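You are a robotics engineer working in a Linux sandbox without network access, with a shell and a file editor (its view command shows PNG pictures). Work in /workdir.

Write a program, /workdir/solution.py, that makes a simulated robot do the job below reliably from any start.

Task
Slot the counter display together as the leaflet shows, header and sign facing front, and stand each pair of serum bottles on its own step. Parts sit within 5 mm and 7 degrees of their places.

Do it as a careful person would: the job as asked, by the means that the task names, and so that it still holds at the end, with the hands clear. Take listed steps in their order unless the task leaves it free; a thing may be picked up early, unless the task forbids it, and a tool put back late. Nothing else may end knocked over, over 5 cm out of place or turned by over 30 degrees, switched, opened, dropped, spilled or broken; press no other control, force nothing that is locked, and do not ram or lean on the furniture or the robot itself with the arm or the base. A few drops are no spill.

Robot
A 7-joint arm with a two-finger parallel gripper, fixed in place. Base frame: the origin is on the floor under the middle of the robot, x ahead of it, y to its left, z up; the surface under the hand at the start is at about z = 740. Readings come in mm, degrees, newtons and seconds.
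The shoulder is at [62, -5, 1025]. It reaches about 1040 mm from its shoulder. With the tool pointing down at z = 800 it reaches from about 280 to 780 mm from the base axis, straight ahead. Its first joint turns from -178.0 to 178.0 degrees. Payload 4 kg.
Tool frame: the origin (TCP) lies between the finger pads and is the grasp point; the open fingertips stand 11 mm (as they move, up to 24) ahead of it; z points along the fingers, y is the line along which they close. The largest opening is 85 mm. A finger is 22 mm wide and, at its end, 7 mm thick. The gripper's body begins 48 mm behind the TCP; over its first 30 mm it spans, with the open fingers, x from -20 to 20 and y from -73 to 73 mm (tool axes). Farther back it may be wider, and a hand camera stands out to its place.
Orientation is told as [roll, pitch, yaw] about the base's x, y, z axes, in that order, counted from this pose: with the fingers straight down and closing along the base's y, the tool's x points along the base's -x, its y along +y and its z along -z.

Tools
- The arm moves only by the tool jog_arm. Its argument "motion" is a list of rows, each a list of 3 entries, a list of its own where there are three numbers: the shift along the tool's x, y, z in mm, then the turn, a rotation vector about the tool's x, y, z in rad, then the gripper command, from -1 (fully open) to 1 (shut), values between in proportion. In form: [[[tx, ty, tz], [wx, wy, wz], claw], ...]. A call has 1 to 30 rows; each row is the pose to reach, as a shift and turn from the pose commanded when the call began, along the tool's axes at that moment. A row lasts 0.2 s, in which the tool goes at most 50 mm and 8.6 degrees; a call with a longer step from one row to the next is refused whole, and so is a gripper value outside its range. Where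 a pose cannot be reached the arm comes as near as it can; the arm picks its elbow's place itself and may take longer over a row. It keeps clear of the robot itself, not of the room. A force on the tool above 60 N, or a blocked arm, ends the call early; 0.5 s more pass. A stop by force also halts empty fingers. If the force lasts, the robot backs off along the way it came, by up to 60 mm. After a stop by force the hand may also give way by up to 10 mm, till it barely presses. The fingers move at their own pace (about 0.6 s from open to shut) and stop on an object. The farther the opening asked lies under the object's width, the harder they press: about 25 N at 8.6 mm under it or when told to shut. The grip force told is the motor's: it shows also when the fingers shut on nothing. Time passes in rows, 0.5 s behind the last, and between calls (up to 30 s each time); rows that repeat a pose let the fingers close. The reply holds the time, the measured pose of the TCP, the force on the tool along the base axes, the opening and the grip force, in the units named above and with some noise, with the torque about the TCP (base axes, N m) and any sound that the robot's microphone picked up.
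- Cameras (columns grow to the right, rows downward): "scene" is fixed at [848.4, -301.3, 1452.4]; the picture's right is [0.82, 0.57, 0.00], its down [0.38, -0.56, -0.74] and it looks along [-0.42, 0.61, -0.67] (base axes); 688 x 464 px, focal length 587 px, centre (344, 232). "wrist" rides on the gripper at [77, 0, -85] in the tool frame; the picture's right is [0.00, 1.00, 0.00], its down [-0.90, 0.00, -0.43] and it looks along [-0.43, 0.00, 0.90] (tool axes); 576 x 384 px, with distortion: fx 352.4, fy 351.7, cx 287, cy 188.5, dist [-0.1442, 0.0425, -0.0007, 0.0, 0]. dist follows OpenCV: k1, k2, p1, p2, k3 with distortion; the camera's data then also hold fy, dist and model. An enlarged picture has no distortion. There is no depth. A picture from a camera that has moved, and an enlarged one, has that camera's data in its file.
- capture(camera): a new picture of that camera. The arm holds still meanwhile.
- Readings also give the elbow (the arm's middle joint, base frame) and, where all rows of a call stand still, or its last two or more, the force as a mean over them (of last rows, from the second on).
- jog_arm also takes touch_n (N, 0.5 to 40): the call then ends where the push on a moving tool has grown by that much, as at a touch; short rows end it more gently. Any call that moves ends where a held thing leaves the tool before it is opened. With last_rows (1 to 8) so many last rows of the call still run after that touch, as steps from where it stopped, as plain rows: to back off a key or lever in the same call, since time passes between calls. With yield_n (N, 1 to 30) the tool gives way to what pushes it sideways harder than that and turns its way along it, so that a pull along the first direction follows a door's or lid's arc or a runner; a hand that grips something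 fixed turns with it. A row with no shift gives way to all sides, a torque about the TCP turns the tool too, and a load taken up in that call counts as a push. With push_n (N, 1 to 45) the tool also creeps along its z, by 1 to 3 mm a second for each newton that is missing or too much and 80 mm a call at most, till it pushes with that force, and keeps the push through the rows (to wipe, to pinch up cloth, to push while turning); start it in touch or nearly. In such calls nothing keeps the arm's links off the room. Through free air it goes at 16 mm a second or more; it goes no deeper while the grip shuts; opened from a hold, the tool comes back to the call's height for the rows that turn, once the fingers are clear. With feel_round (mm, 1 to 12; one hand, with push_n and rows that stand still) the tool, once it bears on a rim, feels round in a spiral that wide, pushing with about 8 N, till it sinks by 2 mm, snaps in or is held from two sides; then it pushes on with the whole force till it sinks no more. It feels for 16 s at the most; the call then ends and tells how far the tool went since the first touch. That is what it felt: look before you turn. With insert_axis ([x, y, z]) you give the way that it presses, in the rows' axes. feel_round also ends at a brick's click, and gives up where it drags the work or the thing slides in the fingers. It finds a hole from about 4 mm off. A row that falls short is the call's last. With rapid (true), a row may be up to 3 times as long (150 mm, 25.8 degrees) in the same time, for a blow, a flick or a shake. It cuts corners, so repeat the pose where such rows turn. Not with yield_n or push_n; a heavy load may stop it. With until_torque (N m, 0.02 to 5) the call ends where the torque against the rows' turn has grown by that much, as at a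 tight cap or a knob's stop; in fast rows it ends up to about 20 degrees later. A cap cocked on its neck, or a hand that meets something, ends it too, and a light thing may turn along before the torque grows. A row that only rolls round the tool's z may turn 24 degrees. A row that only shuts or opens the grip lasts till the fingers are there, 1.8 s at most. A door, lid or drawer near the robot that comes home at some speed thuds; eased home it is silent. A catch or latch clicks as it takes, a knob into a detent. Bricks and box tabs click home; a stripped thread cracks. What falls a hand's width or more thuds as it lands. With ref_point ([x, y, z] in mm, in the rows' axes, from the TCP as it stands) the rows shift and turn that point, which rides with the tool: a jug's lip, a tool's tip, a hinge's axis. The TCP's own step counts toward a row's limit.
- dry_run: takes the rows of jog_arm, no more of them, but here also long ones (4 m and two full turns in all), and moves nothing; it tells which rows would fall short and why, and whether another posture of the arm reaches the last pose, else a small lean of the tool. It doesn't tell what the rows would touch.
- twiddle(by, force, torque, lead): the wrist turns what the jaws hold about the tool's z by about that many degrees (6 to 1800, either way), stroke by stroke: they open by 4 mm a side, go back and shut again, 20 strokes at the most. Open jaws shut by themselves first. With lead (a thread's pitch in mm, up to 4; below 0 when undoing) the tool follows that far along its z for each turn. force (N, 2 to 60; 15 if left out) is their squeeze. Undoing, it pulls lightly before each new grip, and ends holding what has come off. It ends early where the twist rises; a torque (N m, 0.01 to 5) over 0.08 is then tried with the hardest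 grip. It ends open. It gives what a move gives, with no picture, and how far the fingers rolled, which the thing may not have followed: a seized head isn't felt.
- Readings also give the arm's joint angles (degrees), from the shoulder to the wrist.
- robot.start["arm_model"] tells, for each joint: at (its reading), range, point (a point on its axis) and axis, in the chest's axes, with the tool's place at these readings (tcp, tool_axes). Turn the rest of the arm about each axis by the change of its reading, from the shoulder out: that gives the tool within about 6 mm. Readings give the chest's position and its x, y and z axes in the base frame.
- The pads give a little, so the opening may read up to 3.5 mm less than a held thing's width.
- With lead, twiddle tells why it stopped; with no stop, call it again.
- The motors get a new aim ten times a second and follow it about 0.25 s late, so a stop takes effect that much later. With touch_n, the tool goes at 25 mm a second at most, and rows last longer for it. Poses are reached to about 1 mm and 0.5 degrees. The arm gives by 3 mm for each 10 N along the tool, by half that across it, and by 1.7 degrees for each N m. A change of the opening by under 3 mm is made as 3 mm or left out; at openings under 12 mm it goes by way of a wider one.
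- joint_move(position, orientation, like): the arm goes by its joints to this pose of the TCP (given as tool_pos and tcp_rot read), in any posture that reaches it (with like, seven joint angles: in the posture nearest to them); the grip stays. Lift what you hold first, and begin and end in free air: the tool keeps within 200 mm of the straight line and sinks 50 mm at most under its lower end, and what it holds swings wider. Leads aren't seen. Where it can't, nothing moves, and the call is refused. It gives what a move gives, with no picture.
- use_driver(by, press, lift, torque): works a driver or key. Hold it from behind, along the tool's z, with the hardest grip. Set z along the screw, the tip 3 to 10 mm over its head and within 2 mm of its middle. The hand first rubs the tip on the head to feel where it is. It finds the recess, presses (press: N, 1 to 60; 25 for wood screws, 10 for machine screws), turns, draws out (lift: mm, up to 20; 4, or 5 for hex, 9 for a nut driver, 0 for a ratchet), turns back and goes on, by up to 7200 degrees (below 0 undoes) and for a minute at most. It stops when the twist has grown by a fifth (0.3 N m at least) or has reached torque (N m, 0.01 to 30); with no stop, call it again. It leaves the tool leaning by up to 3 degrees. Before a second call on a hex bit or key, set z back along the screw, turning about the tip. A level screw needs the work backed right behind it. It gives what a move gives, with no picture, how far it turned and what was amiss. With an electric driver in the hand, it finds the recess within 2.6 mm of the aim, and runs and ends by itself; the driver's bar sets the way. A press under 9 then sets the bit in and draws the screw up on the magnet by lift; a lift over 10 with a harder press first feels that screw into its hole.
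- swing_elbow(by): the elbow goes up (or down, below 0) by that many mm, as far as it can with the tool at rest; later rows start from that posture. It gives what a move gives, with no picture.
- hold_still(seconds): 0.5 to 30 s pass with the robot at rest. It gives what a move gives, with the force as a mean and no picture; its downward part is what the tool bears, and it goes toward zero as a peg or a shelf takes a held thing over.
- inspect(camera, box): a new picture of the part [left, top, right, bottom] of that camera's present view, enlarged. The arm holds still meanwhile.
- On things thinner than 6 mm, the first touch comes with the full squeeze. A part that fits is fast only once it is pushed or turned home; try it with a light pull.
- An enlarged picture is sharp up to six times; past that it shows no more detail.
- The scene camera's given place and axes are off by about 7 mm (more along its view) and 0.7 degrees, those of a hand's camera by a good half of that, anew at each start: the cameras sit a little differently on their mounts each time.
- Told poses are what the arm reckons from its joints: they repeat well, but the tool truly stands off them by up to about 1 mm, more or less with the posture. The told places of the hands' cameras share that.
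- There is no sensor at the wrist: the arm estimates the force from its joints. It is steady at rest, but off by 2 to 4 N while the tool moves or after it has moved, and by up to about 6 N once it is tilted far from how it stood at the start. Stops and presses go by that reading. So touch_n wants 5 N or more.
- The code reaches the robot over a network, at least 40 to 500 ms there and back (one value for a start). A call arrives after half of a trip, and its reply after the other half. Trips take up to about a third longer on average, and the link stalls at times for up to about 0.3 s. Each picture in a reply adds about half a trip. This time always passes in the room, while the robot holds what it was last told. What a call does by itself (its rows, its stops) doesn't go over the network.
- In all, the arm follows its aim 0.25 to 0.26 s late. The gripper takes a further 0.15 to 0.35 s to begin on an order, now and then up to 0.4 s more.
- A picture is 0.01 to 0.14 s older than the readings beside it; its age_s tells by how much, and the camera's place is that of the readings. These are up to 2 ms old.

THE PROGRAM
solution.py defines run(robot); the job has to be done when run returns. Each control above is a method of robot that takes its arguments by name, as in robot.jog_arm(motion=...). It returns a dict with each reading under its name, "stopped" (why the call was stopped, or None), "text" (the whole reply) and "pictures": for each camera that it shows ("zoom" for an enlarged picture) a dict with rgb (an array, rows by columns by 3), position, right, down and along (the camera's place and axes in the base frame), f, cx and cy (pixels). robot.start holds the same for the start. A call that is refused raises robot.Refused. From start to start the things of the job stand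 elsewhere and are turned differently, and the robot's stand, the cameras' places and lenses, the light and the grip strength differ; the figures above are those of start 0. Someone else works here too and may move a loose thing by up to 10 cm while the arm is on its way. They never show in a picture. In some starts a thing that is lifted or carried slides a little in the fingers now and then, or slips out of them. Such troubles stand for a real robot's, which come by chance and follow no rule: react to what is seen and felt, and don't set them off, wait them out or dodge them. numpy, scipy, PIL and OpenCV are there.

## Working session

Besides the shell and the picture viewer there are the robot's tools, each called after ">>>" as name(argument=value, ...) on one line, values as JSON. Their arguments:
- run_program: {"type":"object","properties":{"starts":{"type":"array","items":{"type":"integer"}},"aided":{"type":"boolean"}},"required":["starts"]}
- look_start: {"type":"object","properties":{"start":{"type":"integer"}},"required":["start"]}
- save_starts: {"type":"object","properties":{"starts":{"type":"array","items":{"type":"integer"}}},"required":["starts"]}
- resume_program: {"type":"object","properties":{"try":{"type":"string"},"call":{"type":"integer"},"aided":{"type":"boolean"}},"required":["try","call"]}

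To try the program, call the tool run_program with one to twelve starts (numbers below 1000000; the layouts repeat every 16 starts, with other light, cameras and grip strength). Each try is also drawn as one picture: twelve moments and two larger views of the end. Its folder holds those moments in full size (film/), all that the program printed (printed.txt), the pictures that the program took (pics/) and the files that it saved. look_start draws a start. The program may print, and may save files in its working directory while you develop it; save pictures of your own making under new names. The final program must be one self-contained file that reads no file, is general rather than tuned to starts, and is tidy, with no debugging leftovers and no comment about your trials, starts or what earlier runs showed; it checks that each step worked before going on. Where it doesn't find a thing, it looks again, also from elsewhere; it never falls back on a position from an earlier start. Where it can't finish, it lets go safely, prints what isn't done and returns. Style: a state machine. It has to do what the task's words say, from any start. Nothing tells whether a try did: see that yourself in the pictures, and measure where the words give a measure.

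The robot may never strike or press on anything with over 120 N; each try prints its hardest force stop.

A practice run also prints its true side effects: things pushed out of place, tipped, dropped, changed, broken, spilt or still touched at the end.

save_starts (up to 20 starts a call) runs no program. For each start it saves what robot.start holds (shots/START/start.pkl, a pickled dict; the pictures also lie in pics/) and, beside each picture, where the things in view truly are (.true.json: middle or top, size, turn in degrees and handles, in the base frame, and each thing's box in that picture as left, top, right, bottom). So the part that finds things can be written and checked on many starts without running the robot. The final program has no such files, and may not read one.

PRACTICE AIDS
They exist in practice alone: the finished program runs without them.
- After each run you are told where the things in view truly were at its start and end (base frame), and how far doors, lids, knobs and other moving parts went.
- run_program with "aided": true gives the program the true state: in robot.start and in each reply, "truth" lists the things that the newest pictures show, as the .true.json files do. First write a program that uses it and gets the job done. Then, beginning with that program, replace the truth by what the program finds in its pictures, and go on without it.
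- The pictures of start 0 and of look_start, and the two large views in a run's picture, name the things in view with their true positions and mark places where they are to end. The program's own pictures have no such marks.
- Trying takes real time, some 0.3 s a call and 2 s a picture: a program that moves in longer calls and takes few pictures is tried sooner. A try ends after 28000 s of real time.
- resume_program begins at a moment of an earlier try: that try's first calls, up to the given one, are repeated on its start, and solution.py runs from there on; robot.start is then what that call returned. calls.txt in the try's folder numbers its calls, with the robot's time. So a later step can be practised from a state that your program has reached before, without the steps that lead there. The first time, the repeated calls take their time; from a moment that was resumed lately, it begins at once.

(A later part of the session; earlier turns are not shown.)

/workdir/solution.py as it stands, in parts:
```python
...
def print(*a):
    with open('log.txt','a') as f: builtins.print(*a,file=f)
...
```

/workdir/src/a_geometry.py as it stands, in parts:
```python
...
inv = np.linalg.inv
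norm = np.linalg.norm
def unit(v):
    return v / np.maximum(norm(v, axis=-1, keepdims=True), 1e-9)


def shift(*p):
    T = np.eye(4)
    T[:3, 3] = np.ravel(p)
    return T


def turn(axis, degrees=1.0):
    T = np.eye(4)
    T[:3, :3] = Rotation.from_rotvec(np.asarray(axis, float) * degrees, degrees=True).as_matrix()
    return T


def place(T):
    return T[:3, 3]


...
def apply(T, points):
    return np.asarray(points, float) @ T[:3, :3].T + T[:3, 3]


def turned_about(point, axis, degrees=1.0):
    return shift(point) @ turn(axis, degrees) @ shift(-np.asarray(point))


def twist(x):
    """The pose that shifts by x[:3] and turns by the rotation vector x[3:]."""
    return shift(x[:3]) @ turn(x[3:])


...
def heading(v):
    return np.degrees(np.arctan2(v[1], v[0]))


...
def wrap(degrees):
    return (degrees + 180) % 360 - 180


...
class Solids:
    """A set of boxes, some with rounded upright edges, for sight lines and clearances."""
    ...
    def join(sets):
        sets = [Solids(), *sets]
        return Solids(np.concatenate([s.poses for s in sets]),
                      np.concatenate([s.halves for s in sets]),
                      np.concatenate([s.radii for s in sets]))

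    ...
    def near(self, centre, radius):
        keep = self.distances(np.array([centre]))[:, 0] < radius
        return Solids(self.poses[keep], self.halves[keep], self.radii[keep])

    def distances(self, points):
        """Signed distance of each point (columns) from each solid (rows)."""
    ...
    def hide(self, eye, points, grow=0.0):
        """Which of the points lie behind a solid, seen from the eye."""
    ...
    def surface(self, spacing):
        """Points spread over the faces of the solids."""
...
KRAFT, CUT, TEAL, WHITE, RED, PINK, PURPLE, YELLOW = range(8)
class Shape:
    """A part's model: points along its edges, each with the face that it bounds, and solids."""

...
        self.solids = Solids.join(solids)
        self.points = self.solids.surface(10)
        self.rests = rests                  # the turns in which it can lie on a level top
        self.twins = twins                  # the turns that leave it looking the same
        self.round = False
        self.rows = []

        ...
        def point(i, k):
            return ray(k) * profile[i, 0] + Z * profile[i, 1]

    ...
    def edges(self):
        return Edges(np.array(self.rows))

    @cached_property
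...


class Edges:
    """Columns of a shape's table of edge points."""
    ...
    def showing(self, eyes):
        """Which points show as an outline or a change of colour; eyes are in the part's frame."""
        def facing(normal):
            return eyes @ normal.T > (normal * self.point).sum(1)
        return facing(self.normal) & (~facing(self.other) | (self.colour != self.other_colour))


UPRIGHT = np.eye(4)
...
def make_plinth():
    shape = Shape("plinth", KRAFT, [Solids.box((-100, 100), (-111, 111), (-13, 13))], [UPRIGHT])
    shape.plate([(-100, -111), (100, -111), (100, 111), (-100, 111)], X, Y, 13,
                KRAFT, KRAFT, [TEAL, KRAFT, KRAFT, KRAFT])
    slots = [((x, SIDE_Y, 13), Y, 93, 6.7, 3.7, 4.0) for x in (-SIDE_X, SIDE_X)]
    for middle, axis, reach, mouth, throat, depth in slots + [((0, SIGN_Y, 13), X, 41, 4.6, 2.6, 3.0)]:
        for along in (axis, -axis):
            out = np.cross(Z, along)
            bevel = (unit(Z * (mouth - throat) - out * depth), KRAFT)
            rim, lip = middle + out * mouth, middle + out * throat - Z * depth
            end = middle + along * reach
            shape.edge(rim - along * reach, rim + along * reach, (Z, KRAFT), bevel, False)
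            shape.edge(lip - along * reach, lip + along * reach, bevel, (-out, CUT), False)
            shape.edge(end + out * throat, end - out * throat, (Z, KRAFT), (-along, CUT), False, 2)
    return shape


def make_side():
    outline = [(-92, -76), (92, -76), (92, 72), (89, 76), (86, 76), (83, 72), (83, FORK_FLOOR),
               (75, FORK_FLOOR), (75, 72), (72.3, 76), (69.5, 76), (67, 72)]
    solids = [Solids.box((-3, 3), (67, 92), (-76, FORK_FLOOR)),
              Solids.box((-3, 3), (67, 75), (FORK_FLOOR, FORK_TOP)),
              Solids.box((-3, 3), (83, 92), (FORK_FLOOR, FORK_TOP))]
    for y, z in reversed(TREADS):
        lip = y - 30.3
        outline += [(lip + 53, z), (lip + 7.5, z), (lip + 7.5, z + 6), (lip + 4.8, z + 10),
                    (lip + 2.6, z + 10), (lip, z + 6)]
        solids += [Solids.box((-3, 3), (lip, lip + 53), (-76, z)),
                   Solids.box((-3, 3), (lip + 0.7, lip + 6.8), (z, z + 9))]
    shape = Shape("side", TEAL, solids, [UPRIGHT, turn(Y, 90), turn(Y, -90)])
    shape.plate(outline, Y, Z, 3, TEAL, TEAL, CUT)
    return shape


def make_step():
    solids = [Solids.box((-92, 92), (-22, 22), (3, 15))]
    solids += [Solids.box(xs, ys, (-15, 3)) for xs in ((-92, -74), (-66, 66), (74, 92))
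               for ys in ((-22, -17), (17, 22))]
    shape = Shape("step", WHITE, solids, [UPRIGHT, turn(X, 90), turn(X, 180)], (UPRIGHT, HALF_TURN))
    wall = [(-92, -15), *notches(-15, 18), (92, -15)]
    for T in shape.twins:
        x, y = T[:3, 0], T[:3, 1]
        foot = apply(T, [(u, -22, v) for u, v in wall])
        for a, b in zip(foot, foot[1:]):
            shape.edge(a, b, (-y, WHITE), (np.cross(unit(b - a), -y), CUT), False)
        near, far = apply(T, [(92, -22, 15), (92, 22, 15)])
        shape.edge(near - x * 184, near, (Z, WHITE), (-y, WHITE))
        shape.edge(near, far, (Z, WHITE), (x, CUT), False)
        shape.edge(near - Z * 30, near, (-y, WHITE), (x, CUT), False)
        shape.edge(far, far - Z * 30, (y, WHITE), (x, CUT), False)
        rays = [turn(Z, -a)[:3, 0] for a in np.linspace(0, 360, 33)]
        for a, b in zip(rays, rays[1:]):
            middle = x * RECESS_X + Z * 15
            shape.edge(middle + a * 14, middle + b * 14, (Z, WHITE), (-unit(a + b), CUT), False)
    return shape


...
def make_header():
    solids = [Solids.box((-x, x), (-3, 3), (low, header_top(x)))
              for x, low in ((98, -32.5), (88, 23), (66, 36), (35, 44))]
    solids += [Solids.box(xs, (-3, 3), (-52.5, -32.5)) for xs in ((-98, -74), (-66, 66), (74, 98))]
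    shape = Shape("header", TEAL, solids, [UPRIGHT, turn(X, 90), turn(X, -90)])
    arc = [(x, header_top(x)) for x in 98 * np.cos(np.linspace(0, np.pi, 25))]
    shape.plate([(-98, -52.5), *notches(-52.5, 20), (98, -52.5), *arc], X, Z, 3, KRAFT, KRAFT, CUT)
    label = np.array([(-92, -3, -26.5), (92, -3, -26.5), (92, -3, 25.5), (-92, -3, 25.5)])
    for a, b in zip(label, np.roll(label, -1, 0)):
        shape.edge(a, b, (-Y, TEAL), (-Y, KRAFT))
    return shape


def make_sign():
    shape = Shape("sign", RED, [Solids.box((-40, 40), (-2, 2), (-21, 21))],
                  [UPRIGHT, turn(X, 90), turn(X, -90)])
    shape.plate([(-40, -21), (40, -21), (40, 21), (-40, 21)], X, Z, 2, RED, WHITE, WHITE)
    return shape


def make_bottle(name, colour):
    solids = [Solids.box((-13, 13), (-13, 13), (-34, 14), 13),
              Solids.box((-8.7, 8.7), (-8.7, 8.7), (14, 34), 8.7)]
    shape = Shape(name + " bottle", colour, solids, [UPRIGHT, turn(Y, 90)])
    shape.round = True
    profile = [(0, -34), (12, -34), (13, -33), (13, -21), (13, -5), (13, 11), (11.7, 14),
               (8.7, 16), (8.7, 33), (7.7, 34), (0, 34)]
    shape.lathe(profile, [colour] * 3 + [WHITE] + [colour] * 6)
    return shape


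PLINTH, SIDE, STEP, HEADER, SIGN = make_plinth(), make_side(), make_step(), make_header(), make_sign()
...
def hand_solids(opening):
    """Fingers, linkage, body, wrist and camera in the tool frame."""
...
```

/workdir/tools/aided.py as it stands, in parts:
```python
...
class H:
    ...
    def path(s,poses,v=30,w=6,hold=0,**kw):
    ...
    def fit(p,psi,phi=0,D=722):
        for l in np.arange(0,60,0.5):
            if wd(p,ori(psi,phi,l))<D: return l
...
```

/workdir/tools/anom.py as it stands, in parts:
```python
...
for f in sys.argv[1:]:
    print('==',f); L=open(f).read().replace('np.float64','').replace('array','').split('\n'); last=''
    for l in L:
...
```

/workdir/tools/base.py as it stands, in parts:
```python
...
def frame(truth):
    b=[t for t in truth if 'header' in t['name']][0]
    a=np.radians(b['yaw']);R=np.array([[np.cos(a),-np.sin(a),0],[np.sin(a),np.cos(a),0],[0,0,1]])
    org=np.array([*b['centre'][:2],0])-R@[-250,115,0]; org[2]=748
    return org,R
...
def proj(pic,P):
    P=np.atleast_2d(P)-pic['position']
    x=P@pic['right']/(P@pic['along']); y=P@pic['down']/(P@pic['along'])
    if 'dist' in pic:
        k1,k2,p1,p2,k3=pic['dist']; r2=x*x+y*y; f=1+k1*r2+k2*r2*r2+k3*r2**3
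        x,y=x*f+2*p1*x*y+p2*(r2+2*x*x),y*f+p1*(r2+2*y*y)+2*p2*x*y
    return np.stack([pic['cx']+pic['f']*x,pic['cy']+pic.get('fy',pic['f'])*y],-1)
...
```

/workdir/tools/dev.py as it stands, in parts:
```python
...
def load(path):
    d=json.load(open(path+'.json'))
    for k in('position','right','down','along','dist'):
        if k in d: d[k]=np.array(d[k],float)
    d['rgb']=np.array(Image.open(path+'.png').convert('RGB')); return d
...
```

```bash
cd /workdir/src
cat > b_vision.py <<'E'
from a_geometry import *


# ------------------------------------------------------------------ pictures

# Per colour: middle and spread of log(R/G) and of log(B/G), and the least log brightness.
PALETTE = np.array([(0.14, 0.08, -0.25, 0.10, 3.8),     # kraft
                    (0.11, 0.11, -0.15, 0.13, 3.3),     # cut edge
                    (-0.62, 0.27, 0.01, 0.14, 3.0),     # teal
                    (0.00, 0.07, -0.01, 0.08, 4.1),     # white
                    (0.95, 0.35, -0.12, 0.30, 3.2),     # red
                    (0.40, 0.15, 0.11, 0.09, 3.5),      # pink
                    (0.21, 0.12, 0.44, 0.20, 3.3),      # purple
                    (0.16, 0.14, -0.88, 0.36, 3.3)],    # yellow
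                   np.float32)


def tint(rgb):
    logs = np.log(rgb + np.float32(8))
    return logs[..., 0] - logs[..., 1], logs[..., 2] - logs[..., 1], logs.mean(-1)


def likeness(tints, colour):
    """How well pixels match a colour of the palette, from 0 to 1."""
    red, blue, light = tints
    red0, red_spread, blue0, blue_spread, darkest = np.moveaxis(PALETTE[colour], -1, 0)
    apart = ((red - red0) / red_spread) ** 2 + ((blue - blue0) / blue_spread) ** 2
    return np.clip((light - darkest) * 4 + 0.5, 0, 1) / (1 + (apart / 1.6) ** 3)


class Camera:
    """What has been learnt about one camera: the error of its mount and its colour cast."""

    def __init__(self):
        self.correction = np.eye(4)
        self.gains = np.ones(3, np.float32)


class View:
    """One picture with its camera, and the hand as it stood when the picture was taken."""

    def __init__(self, picture, camera, hand):
        self.camera, self.hand = camera, hand
        self.told = shift(picture["position"])
        left, _, right = np.linalg.svd(np.array([picture[k] for k in ("right", "down", "along")]).T)
        self.told[:3, :3] = left @ right
        self.f, self.fy = picture["f"], picture.get("fy", picture["f"])
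        self.cx, self.cy = picture["cx"] - 0.5, picture["cy"] - 0.5
        self.dist = [float(k) for k in picture.get("dist", ())]
        self.image = cv2.GaussianBlur(np.asarray(picture["rgb"], np.float32), (0, 0), 0.7)
        self.height, self.width = self.image.shape[:2]

    @property
    def pose(self):
        return self.told @ self.camera.correction

    @property
    def eye(self):
        return place(self.pose)

    def pixels(self, ahead):
        """Pixel places of points given in the camera's frame; far outside if not in view."""
        depth = np.maximum(ahead[..., 2], 1)
        x, y = ahead[..., 0] / depth, ahead[..., 1] / depth
        if self.dist:
            k1, k2, p1, p2, k3 = self.dist
            r2 = np.minimum(x * x + y * y, 2)
            scale = 1 + r2 * (k1 + r2 * (k2 + r2 * k3))
            x, y = (x * scale + 2 * p1 * x * y + p2 * (r2 + 2 * x * x),
                    y * scale + 2 * p2 * x * y + p1 * (r2 + 2 * y * y))
        u = np.where(ahead[..., 2] > 5, self.cx + self.f * x, -1e3)
        return np.clip(np.stack([u, self.cy + self.fy * y], -1), -1e4, 1e4)

    def project(self, points):
        return self.pixels(apply(inv(self.pose), points))

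    def trace(self, ahead, along):
        """Pixel places of edge points, the way out of their faces, and pixels per mm."""
        at = self.pixels(ahead)
        way = unit(self.pixels(ahead + along * 0.5) - at)
        return at, np.stack([-way[..., 1], way[..., 0]], -1), self.f / np.maximum(ahead[..., 2], 5)

    def holds(self, at, margin=0):
        return ((at[..., 0] > margin) & (at[..., 0] < self.width - 1 - margin)
                & (at[..., 1] > margin) & (at[..., 1] < self.height - 1 - margin))

    def rgb(self, at):
        grid = np.atleast_3d(at).astype(np.float32) if at.ndim == 3 else at[None].astype(np.float32)
        values = cv2.remap(self.image, grid, None, cv2.INTER_LINEAR, borderMode=cv2.BORDER_REPLICATE)
        return values.reshape(*at.shape[:-1], 3) * self.camera.gains

    @cached_property
    def maps(self):
        """Each colour's likeness over the picture."""
        tints = tint(self.image * self.camera.gains)
        return np.array([cv2.GaussianBlur(likeness(tints, c), (0, 0), 1.0) for c in range(len(PALETTE))])

    @cached_property
    def clear(self):
        """Where the picture isn't covered by the hand."""
        covered = np.zeros((self.height, self.width), np.uint8)
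        for solid in zip(self.hand.poses, self.hand.halves, self.hand.radii):
            ahead = apply(inv(self.pose), Solids(*solid).surface(12))
            at = self.pixels(ahead[ahead[:, 2] > 25])
            if len(at) > 2:
                cv2.fillConvexPoly(covered, cv2.convexHull(at.astype(np.int32)), 1)
        return covered == 0

    def look_up(self, at, colour):
        """A colour's likeness at pixel places, and whether the picture tells of them."""
        u = np.clip(at[..., 0] + 0.5, 0, self.width - 1).astype(np.intp)
        v = np.clip(at[..., 1] + 0.5, 0, self.height - 1).astype(np.intp)
        return self.maps[colour, v, u], self.holds(at) & self.clear[v, u]

    def forget_colours(self):
        self.__dict__.pop("maps", None)


# ------------------------------------------------------------------ fitting models to edges

RESTING = (20, 20, 0.2, 0.1, 0.1, 20)       # how far a pose may be off: shifts, then turns
ANY_POSE = (20, 20, 20, 20, 20, 20)


@dataclass(eq=False)
class Body:
    shape: Shape
    pose: np.ndarray

    @property
    def solids(self):
        return self.shape.solids.at(self.pose)

    @property
    def points(self):
        return apply(self.pose, self.shape.points)


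@dataclass
class Fit:
    pose: np.ndarray
    seen: float         # mm of outline that the pictures should show
    support: float      # the share of it that they do show

    def good(self, seen=40, support=0.5):
        return self.seen >= seen and self.support >= support


def match_edges(shape, pose, view, others, reach):
    """Looks across the model's outline for the picture's edges.

    Returns the points, the change of their miss with their place, the miss in mm,
    its uncertainty, the quality of each match and the length that it stands for.
    """
    edges = shape.edges
    edges = Edges(edges.table[edges.showing(apply(inv(pose), view.eye))])
    to_camera = inv(view.pose) @ pose
    ahead = apply(to_camera, edges.point)
    at, out, scale = view.trace(ahead, edges.along @ to_camera[:3, :3].T)
    points = apply(pose, edges.point)
    keep = view.holds(at, 5)
    if keep.any():
        sight = points[keep] + unit(view.eye - points[keep]) * 1.5
        keep[keep] = ~(view.hand.hide(view.eye, sight, 0.8) | others.hide(view.eye, sight, 0.3)
                       | shape.solids.at(pose).hide(view.eye, sight, -0.7))
    if not keep.any():
        return None
    edges = Edges(edges.table[keep])
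    ahead, at, out, scale, points = ahead[keep], at[keep], out[keep], scale[keep], points[keep]

    spread = np.clip(reach * scale, 2.0, 50)
    steps = np.arange(-np.ceil(spread.max()) - 4, np.ceil(spread.max()) + 4.1, 0.5)
    line = at[:, None] + steps[:, None] * out[:, None]
    beside = np.stack([out[:, 1], -out[:, 0]], -1)[:, None]
    rgb = (view.rgb(line - beside) + view.rgb(line) + view.rgb(line + beside)) / 3
    change = norm(rgb[:, 8:-4] - rgb[:, 4:-8], axis=-1)
    light = (rgb[:, 8:-4] + rgb[:, 4:-8]).mean(-1) / 2
    inside = likeness(tint(rgb[:, 1:-11]), edges.colour[:, None])
    quality = inside * np.tanh(change / (light + 25) * 4)
    quality[:, 1:-1] *= (change[:, 1:-1] >= change[:, :-2]) & (change[:, 1:-1] > change[:, 2:])
    steps = steps[6:-6]
    quality *= (np.abs(steps) <= spread[:, None]) & view.holds(line[:, 6:-6], 2)
    best = (quality * np.exp(-0.7 * (steps / spread[:, None]) ** 2))[:, 1:-1].argmax(1) + 1
    rows = np.arange(len(best))
    before, peak, after = (change[rows, best + k] for k in (-1, 0, 1))
    fine = np.clip(0.25 * (after - before) / np.maximum(2 * peak - before - after, 1e-3), -0.25, 0.25)
    miss = (steps[best] + fine) / scale

    slope = np.stack([((view.pixels(ahead + axis * 0.2) - at) * out).sum(1) for axis in np.eye(3)], 1)
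    slope = slope / (0.2 * scale[:, None]) @ view.pose[:3, :3].T
    foreshortened = norm(np.cross(edges.along @ pose[:3, :3].T, unit(view.eye - points)), axis=1)
    return points, slope, miss, np.hypot(0.2, 0.5 / scale), quality[rows, best], edges.length * foreshortened


def refine(bodies, views, freedom=RESTING, others=Solids(), reaches=(5, 3, 2, 1.2, 1.2),
           axes=np.eye(3), cameras=None, level=0.0):
    """Moves models onto the pictures' edges and returns one Fit for each body.

    freedom tells how far the bodies may be off along the given axes. cameras maps each camera
    that is to be corrected too to its own freedom; level is that of the bodies' common height.
    """
    cameras = cameras or {}
    mounts = {camera: camera.correction for camera in cameras}
    column = {camera: 6 * (len(bodies) + k) for k, camera in enumerate(cameras)}
    spread = np.concatenate([*np.broadcast_to(freedom, (len(bodies), 6)), *cameras.values(), [level]])
    prior = 1 / np.maximum(spread, 1e-3) ** 2
    x = np.zeros(len(spread))

    def pose_of(k):
        start, change = bodies[k].pose, x[6 * k:6 * k + 6]
        moved = turned_about(place(start), axes @ change[3:]) @ start
        return shift(axes @ change[:3] + Z * x[-1]) @ moved

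    for reach in reaches:
        poses = [pose_of(k) for k in range(len(bodies))]
        rows, tally = [], np.zeros((len(bodies), 2))
        for k, (body, pose) in enumerate(zip(bodies, poses)):
            rest = Solids.join([others] + [b.shape.solids.at(p) for b, p in zip(bodies, poses) if b is not body])
            rest = rest.near(place(pose), 260)
            for view in views:
                found = match_edges(body.shape, pose, view, rest, reach)
                if found is None:
                    continue
                points, slope, miss, error, quality, length = found
                J = np.zeros((len(miss), len(x)))
                J[:, 6 * k:6 * k + 3] = slope @ axes
                J[:, 6 * k + 3:6 * k + 6] = np.radians(np.cross(points - place(pose), slope)) @ axes
                J[:, -1] = slope[:, 2]
                if view.camera in cameras:
                    c, R = column[view.camera], view.pose[:3, :3]
                    J[:, c:c + 3] = -slope @ R
                    J[:, c + 3:c + 6] = -np.radians(np.cross(points - view.eye, slope)) @ R
                rows.append(np.c_[J, miss, error, quality ** 2 * length / 8])
                tally[k] += length.sum(), length @ ((quality > 0.25) & (np.abs(miss) < 0.5 + 2 * error))
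        if not rows:
            break
        rows = np.concatenate(rows)
        J, (miss, error, weight) = rows[:, :-3], rows[:, -3:].T
        step = np.zeros(len(x))
        for width in (reach, reach / 2, reach / 3, reach / 4):
            scale = np.maximum(1.3 * error, width)
            w = weight / error ** 2 / (1 + ((miss - J @ step) / scale) ** 2) ** 2
            step = np.linalg.solve(J.T @ (J * w[:, None]) + np.diag(prior), J.T @ (w * miss) - prior * x)
        x += step
        for camera, c in column.items():
            camera.correction = mounts[camera] @ twist(x[c:c + 6])
    return [Fit(pose_of(k), seen, shown / max(seen, 1)) for k, (seen, shown) in enumerate(tally)]


# ------------------------------------------------------------------ searching for parts

def colour_scores(shape, poses, views, depth, others=None):
    """How well each pose puts the model's colours just inside its outline and not outside."""
    edges = shape.sparse_edges
    total = np.zeros(len(poses))
    for view in views:
        shown = np.ones(len(edges.point), bool)
        if others is not None:
            shown = ~others.hide(view.eye, apply(poses[0], edges.point), -1)
        for first in range(0, len(poses), 2000):
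            T = (inv(view.pose) @ poses[first:first + 2000]).astype(np.float32)
            R, origin = T[:, :3, :3], T[:, :3, 3]
            eyes = -np.einsum("nij,ni->nj", R, origin)
            n, k = np.nonzero(edges.showing(eyes) & shown)
            ahead = np.einsum("nij,nj->ni", R[n], edges.point[k].astype(np.float32)) + origin[n]
            along = np.einsum("nij,nj->ni", R[n], edges.along[k].astype(np.float32))
            at, out, scale = view.trace(ahead, along)
            across = out * np.maximum(scale * depth, 1.5)[:, None]
            inner, known = view.look_up(at - across, edges.colour[k])
            outer, _ = view.look_up(at + across, edges.colour[k])
            weight = known * edges.length[k]
            if not shape.round:
                weight = weight * np.clip(4 * (unit(eyes[n] - edges.point[k]) * edges.normal[k]).sum(1), 0, 1)
            total[first:first + len(T)] += np.bincount(n, (inner * (1.3 - outer) - 0.45) * weight, len(T))
    return total


def climb(shape, pose, views, spread, axes=np.eye(3), others=None, rounds=6):
    """Improves a pose's colour score by trying ever smaller random changes."""
    random = np.random.default_rng(0)
    best = pose[None]
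    for k in range(rounds):
        change = random.normal(size=(240, 6)) * spread * 0.68 ** k
        change[:len(best)] = 0
        poses = best[np.arange(len(change)) % len(best)]
        turns = Rotation.from_rotvec(change[:, 3:] @ axes.T, degrees=True).as_matrix()
        poses[:, :3, :3] = turns @ poses[:, :3, :3]
        poses[:, :3, 3] += change[:, :3] @ axes.T
        scores = colour_scores(shape, poses, views, max(4.5 * 0.8 ** k, 1.8), others)
        best = poses[np.argsort(-scores)[:6]]
    return best[0], scores.max()


def resting_poses(shape, rest, views, spots):
    """Poses in one way of lying, at those spots of a top where the part's colour shows."""
    lifted = spots - Z * apply(rest, shape.points)[:, 2].min()
    top = apply(rest, shape.points)[:, 2].max() if shape in (PLINTH, STEP) else 0
    shown, known = np.array([view.look_up(view.project(lifted + Z * top), shape.colour) for view in views]).swapaxes(0, 1)
    lifted = lifted[(shown * known).sum(0) > 0.3 * np.maximum(known.sum(0), 1)]
    span = 1 if shape.round and rest is UPRIGHT else 360 // len(shape.twins)
    turns = np.array([turn(Z, yaw) @ rest for yaw in range(0, span, 10)])
    poses = np.tile(turns, (len(lifted), 1, 1))
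    poses[:, :3, 3] = np.repeat(lifted, len(turns), 0)
    return poses


def search(shape, views, spots, rests=(UPRIGHT,), others=Solids(), tilts=False, seeds=5):
    """Finds a part that rests at one of the spots; returns Fits, the likeliest first."""
    poses = np.concatenate([resting_poses(shape, rest, views, spots) for rest in rests])
    if len(others.poses) and len(poses):
        poses = poses[others.distances(poses[:, :3, 3]).min(0) > 0.5]
    if not len(poses):
        return []
    scores = colour_scores(shape, poses, views, 5.0)
    fits = []
    for _ in range(seeds):
        seed = poses[scores.argmax()]
        alike = np.einsum("nij,ij->n", poses[:, :3, :3], seed[:3, :3]) > 2.6
        scores[alike & (norm(poses[:, :3, 3] - place(seed), axis=1) < 22)] = -np.inf
        pose, score = climb(shape, seed, views, (6, 6, 6, 7, 7, 7) if tilts else (5, 5, 0, 0, 0, 6), others=others)
        if score > 0:
            fits += refine([Body(shape, pose)], views, ANY_POSE if tilts else RESTING, others, (3, 2, 1.2, 1.2))
    return sorted(fits, key=lambda fit: -fit.seen * (fit.support - 0.35))
E
python3 - <<'E'
import re
s=open('/workdir/src/a_geometry.py').read()
s=s.replace('''    def __init__(self, name, solids, rests, twins=(np.eye(4),)):
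        self.name = name
''','''    def __init__(self, name, colour, solids, rests, twins=(np.eye(4),)):
        self.name, self.colour = name, colour
''')
s=s.replace('Shape("plinth", ','Shape("plinth", KRAFT, ').replace('Shape("side", ','Shape("side", TEAL, ').replace('Shape("step", ','Shape("step", WHITE, ').replace('Shape("header", ','Shape("header", TEAL, ').replace('Shape("sign", ','Shape("sign", RED, ').replace('" bottle", solids','" bottle", colour, solids')
s=s.replace('''        return Edges(np.array(self.rows))
''','''        return Edges(np.array(self.rows))

    @cached_property
    def sparse_edges(self):
        """An even sample of the edges of the printed and painted faces."""
        table = self.edges.table[self.edges.colour != CUT]
        count = min(len(table), 400 if self.round else 120)
        share = table[:, 14].sum() / count
        table = table[np.searchsorted(np.cumsum(table[:, 14]), (np.arange(count) + 0.5) * share)]
        table[:, 14] = share
        return Edges(table)
''')
open('/workdir/src/a_geometry.py','w').write(s)
E
cat > ../tools/vt.py <<'E'
import sys,json,pickle,time; sys.path.insert(0,'/workdir/src')
from b_vision import *
from PIL import Image
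np.set_printoptions(suppress=True,precision=2,linewidth=170)
def toolpose(r):
    T=shift(r['tool_pos']); T[:3,:3]=Rotation.from_euler('xyz',r['tcp_rot'],degrees=True).as_matrix()@np.diag([-1.,1,-1]); return T
def overlay(view,bodies,others=Solids(),s=1,hand=True):
    im=cv2.resize(np.clip(view.image*1.3,0,255).astype(np.uint8),None,fx=s,fy=s,interpolation=cv2.INTER_CUBIC)
    if hand:
        cs,_=cv2.findContours(cv2.resize((~view.clear).astype(np.uint8),None,fx=s,fy=s),cv2.RETR_LIST,cv2.CHAIN_APPROX_NONE); cv2.drawContours(im,cs,-1,(255,0,255),1)
    for b in bodies:
        m=match_edges(b.shape,b.pose,view,Solids.join([others]+[o.solids for o in bodies if o is not b]),1.2)
        if m is None: continue
        ok=(m[4]>.25)&(abs(m[2])<.5+2*m[3])
        for p,o in zip(view.project(m[0]),ok): cv2.circle(im,tuple(np.round(((p+.5)*s-.5)*16).astype(int)),14,(0,255,0) if o else (255,0,0),-1,cv2.LINE_AA,4)
    return im
def sheet(ims,cols,name='a'):
    w=max(i.shape[1] for i in ims);h=max(i.shape[0] for i in ims); M=Image.new('RGB',(w*cols,h*((len(ims)+cols-1)//cols)))
    for k,i in enumerate(ims): M.paste(Image.fromarray(i),(w*(k%cols),h*(k//cols)))
    M.save(f'/workdir/view/{name}.png')
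E
cat > ../tools/t1.py <<'E'
from vt import *
from base import frame
g=np.mgrid[-200:1050:10,-900:900:10].reshape(2,-1).T; spots=np.c_[g,np.full(len(g),748.)]
for s in range(32):
    S=pickle.load(open(f'/workdir/shots/{s}/start.pkl','rb')); T=json.load(open(f'/workdir/shots/{s}/pics/000_scene.true.json'))['things']; org,B=frame(T)
    v=View(S['pictures']['scene'],Camera(),hand_solids(85).at(toolpose(S))); t=time.time()
    f=search(PLINTH,[v],spots,seeds=4)
    print(s,round(time.time()-t,1),[((place(x.pose)-org-B@[0,40,13])[:2].round().tolist(),round(wrap(heading(x.pose[:3,0])+45)),round(x.support,2)) for x in f[:2]])
E
cd ../tools; python3 t1.py 2>&1 | sed 's/np.float64//g'
```

```text
0 0.6 [([16.0, 5.0], 179, (0.95)), ([16.0, 5.0], 179, (0.94))]
1 0.6 [([-4.0, -7.0], -1, (0.95)), ([-4.0, -8.0], 179, (0.75))]
2 0.9 [([-19.0, 11.0], 1, (0.53)), ([-17.0, 13.0], -179, (0.56))]
3 0.6 [([7.0, 16.0], 0, (0.88)), ([7.0, 16.0], -180, (0.72))]
4 0.7 [([10.0, 0.0], 179, (0.81)), ([10.0, -1.0], -1, (0.67))]
5 0.7 [([7.0, -13.0], -1, (0.66)), ([19.0, -2.0], 179, (0.55))]
6 0.4 [([-15.0, 13.0], -180, (0.73))]
7 0.6 [([14.0, -1.0], -1, (0.64)), ([18.0, 17.0], 88, (0.47))]
8 0.5 [([10.0, -16.0], 0, (0.74)), ([8.0, -18.0], -180, (0.57))]
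9 0.6 [([-7.0, 3.0], 0, (0.88)), ([-6.0, 3.0], 180, (0.62))]
10 0.5 [([6.0, 14.0], 0, (0.71)), ([9.0, 29.0], -90, (0.51))]
11 0.6 [([-4.0, 17.0], 0, (0.89)), ([2.0, 23.0], 180, (0.69))]
12 0.5 [([-8.0, 2.0], 0, (0.87)), ([-8.0, 3.0], -180, (0.73))]
13 0.7 [([-1.0, 6.0], 0, (0.69)), ([-2.0, 5.0], 180, (0.62))]
14 0.6 [([4.0, -2.0], -180, (0.87)), ([4.0, -2.0], -180, (0.87))]
15 0.6 [([-12.0, -9.0], 0, (0.77)), ([-6.0, -3.0], -180, (0.71))]
16 0.7 [([13.0, 2.0], 180, (0.89)), ([13.0, 2.0], -180, (0.88))]
17 0.6 [([5.0, 13.0], 0, (0.82)), ([31.0, -12.0], 0, (0.49))]
18 0.6 [([4.0, -5.0], -1, (0.93)), ([16.0, 7.0], 179, (0.7))]
19 0.1 []
20 0.5 [([1.0, 14.0], -180, (0.67)), ([1.0, 14.0], -180, (0.67))]
21 0.5 [([-18.0, 14.0], 1, (0.63)), ([-43.0, 39.0], 1, (0.51))]
22 0.5 [([-6.0, 0.0], 1, (0.69)), ([-6.0, 1.0], -179, (0.8))]
23 0.4 [([-6.0, -2.0], 0, (0.9)), ([5.0, 9.0], -180, (0.72))]
24 1.5 [([5.0, 8.0], 0, (0.54)), ([11.0, 19.0], -180, (0.45))]
25 1.7 [([-7.0, 9.0], 0, (0.87)), ([-2.0, 14.0], -180, (0.73))]
26 0.7 [([6.0, -1.0], 0, (0.82)), ([9.0, 1.0], -179, (0.77))]
27 0.5 [([4.0, -4.0], 0, (0.83)), ([8.0, 0.0], -180, (0.78))]
28 0.8 [([-7.0, -7.0], 0, (0.81)), ([5.0, 6.0], 180, (0.7))]
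29 0.5 [([0.0, 11.0], 0, (0.94)), ([2.0, 13.0], -180, (0.78))]
30 0.6 [([8.0, 1.0], 0, (0.59)), ([6.0, -1.0], -180, (0.54))]
31 0.6 [([7.0, 4.0], 0, (0.9)), ([8.0, 4.0], 180, (0.72))]
```

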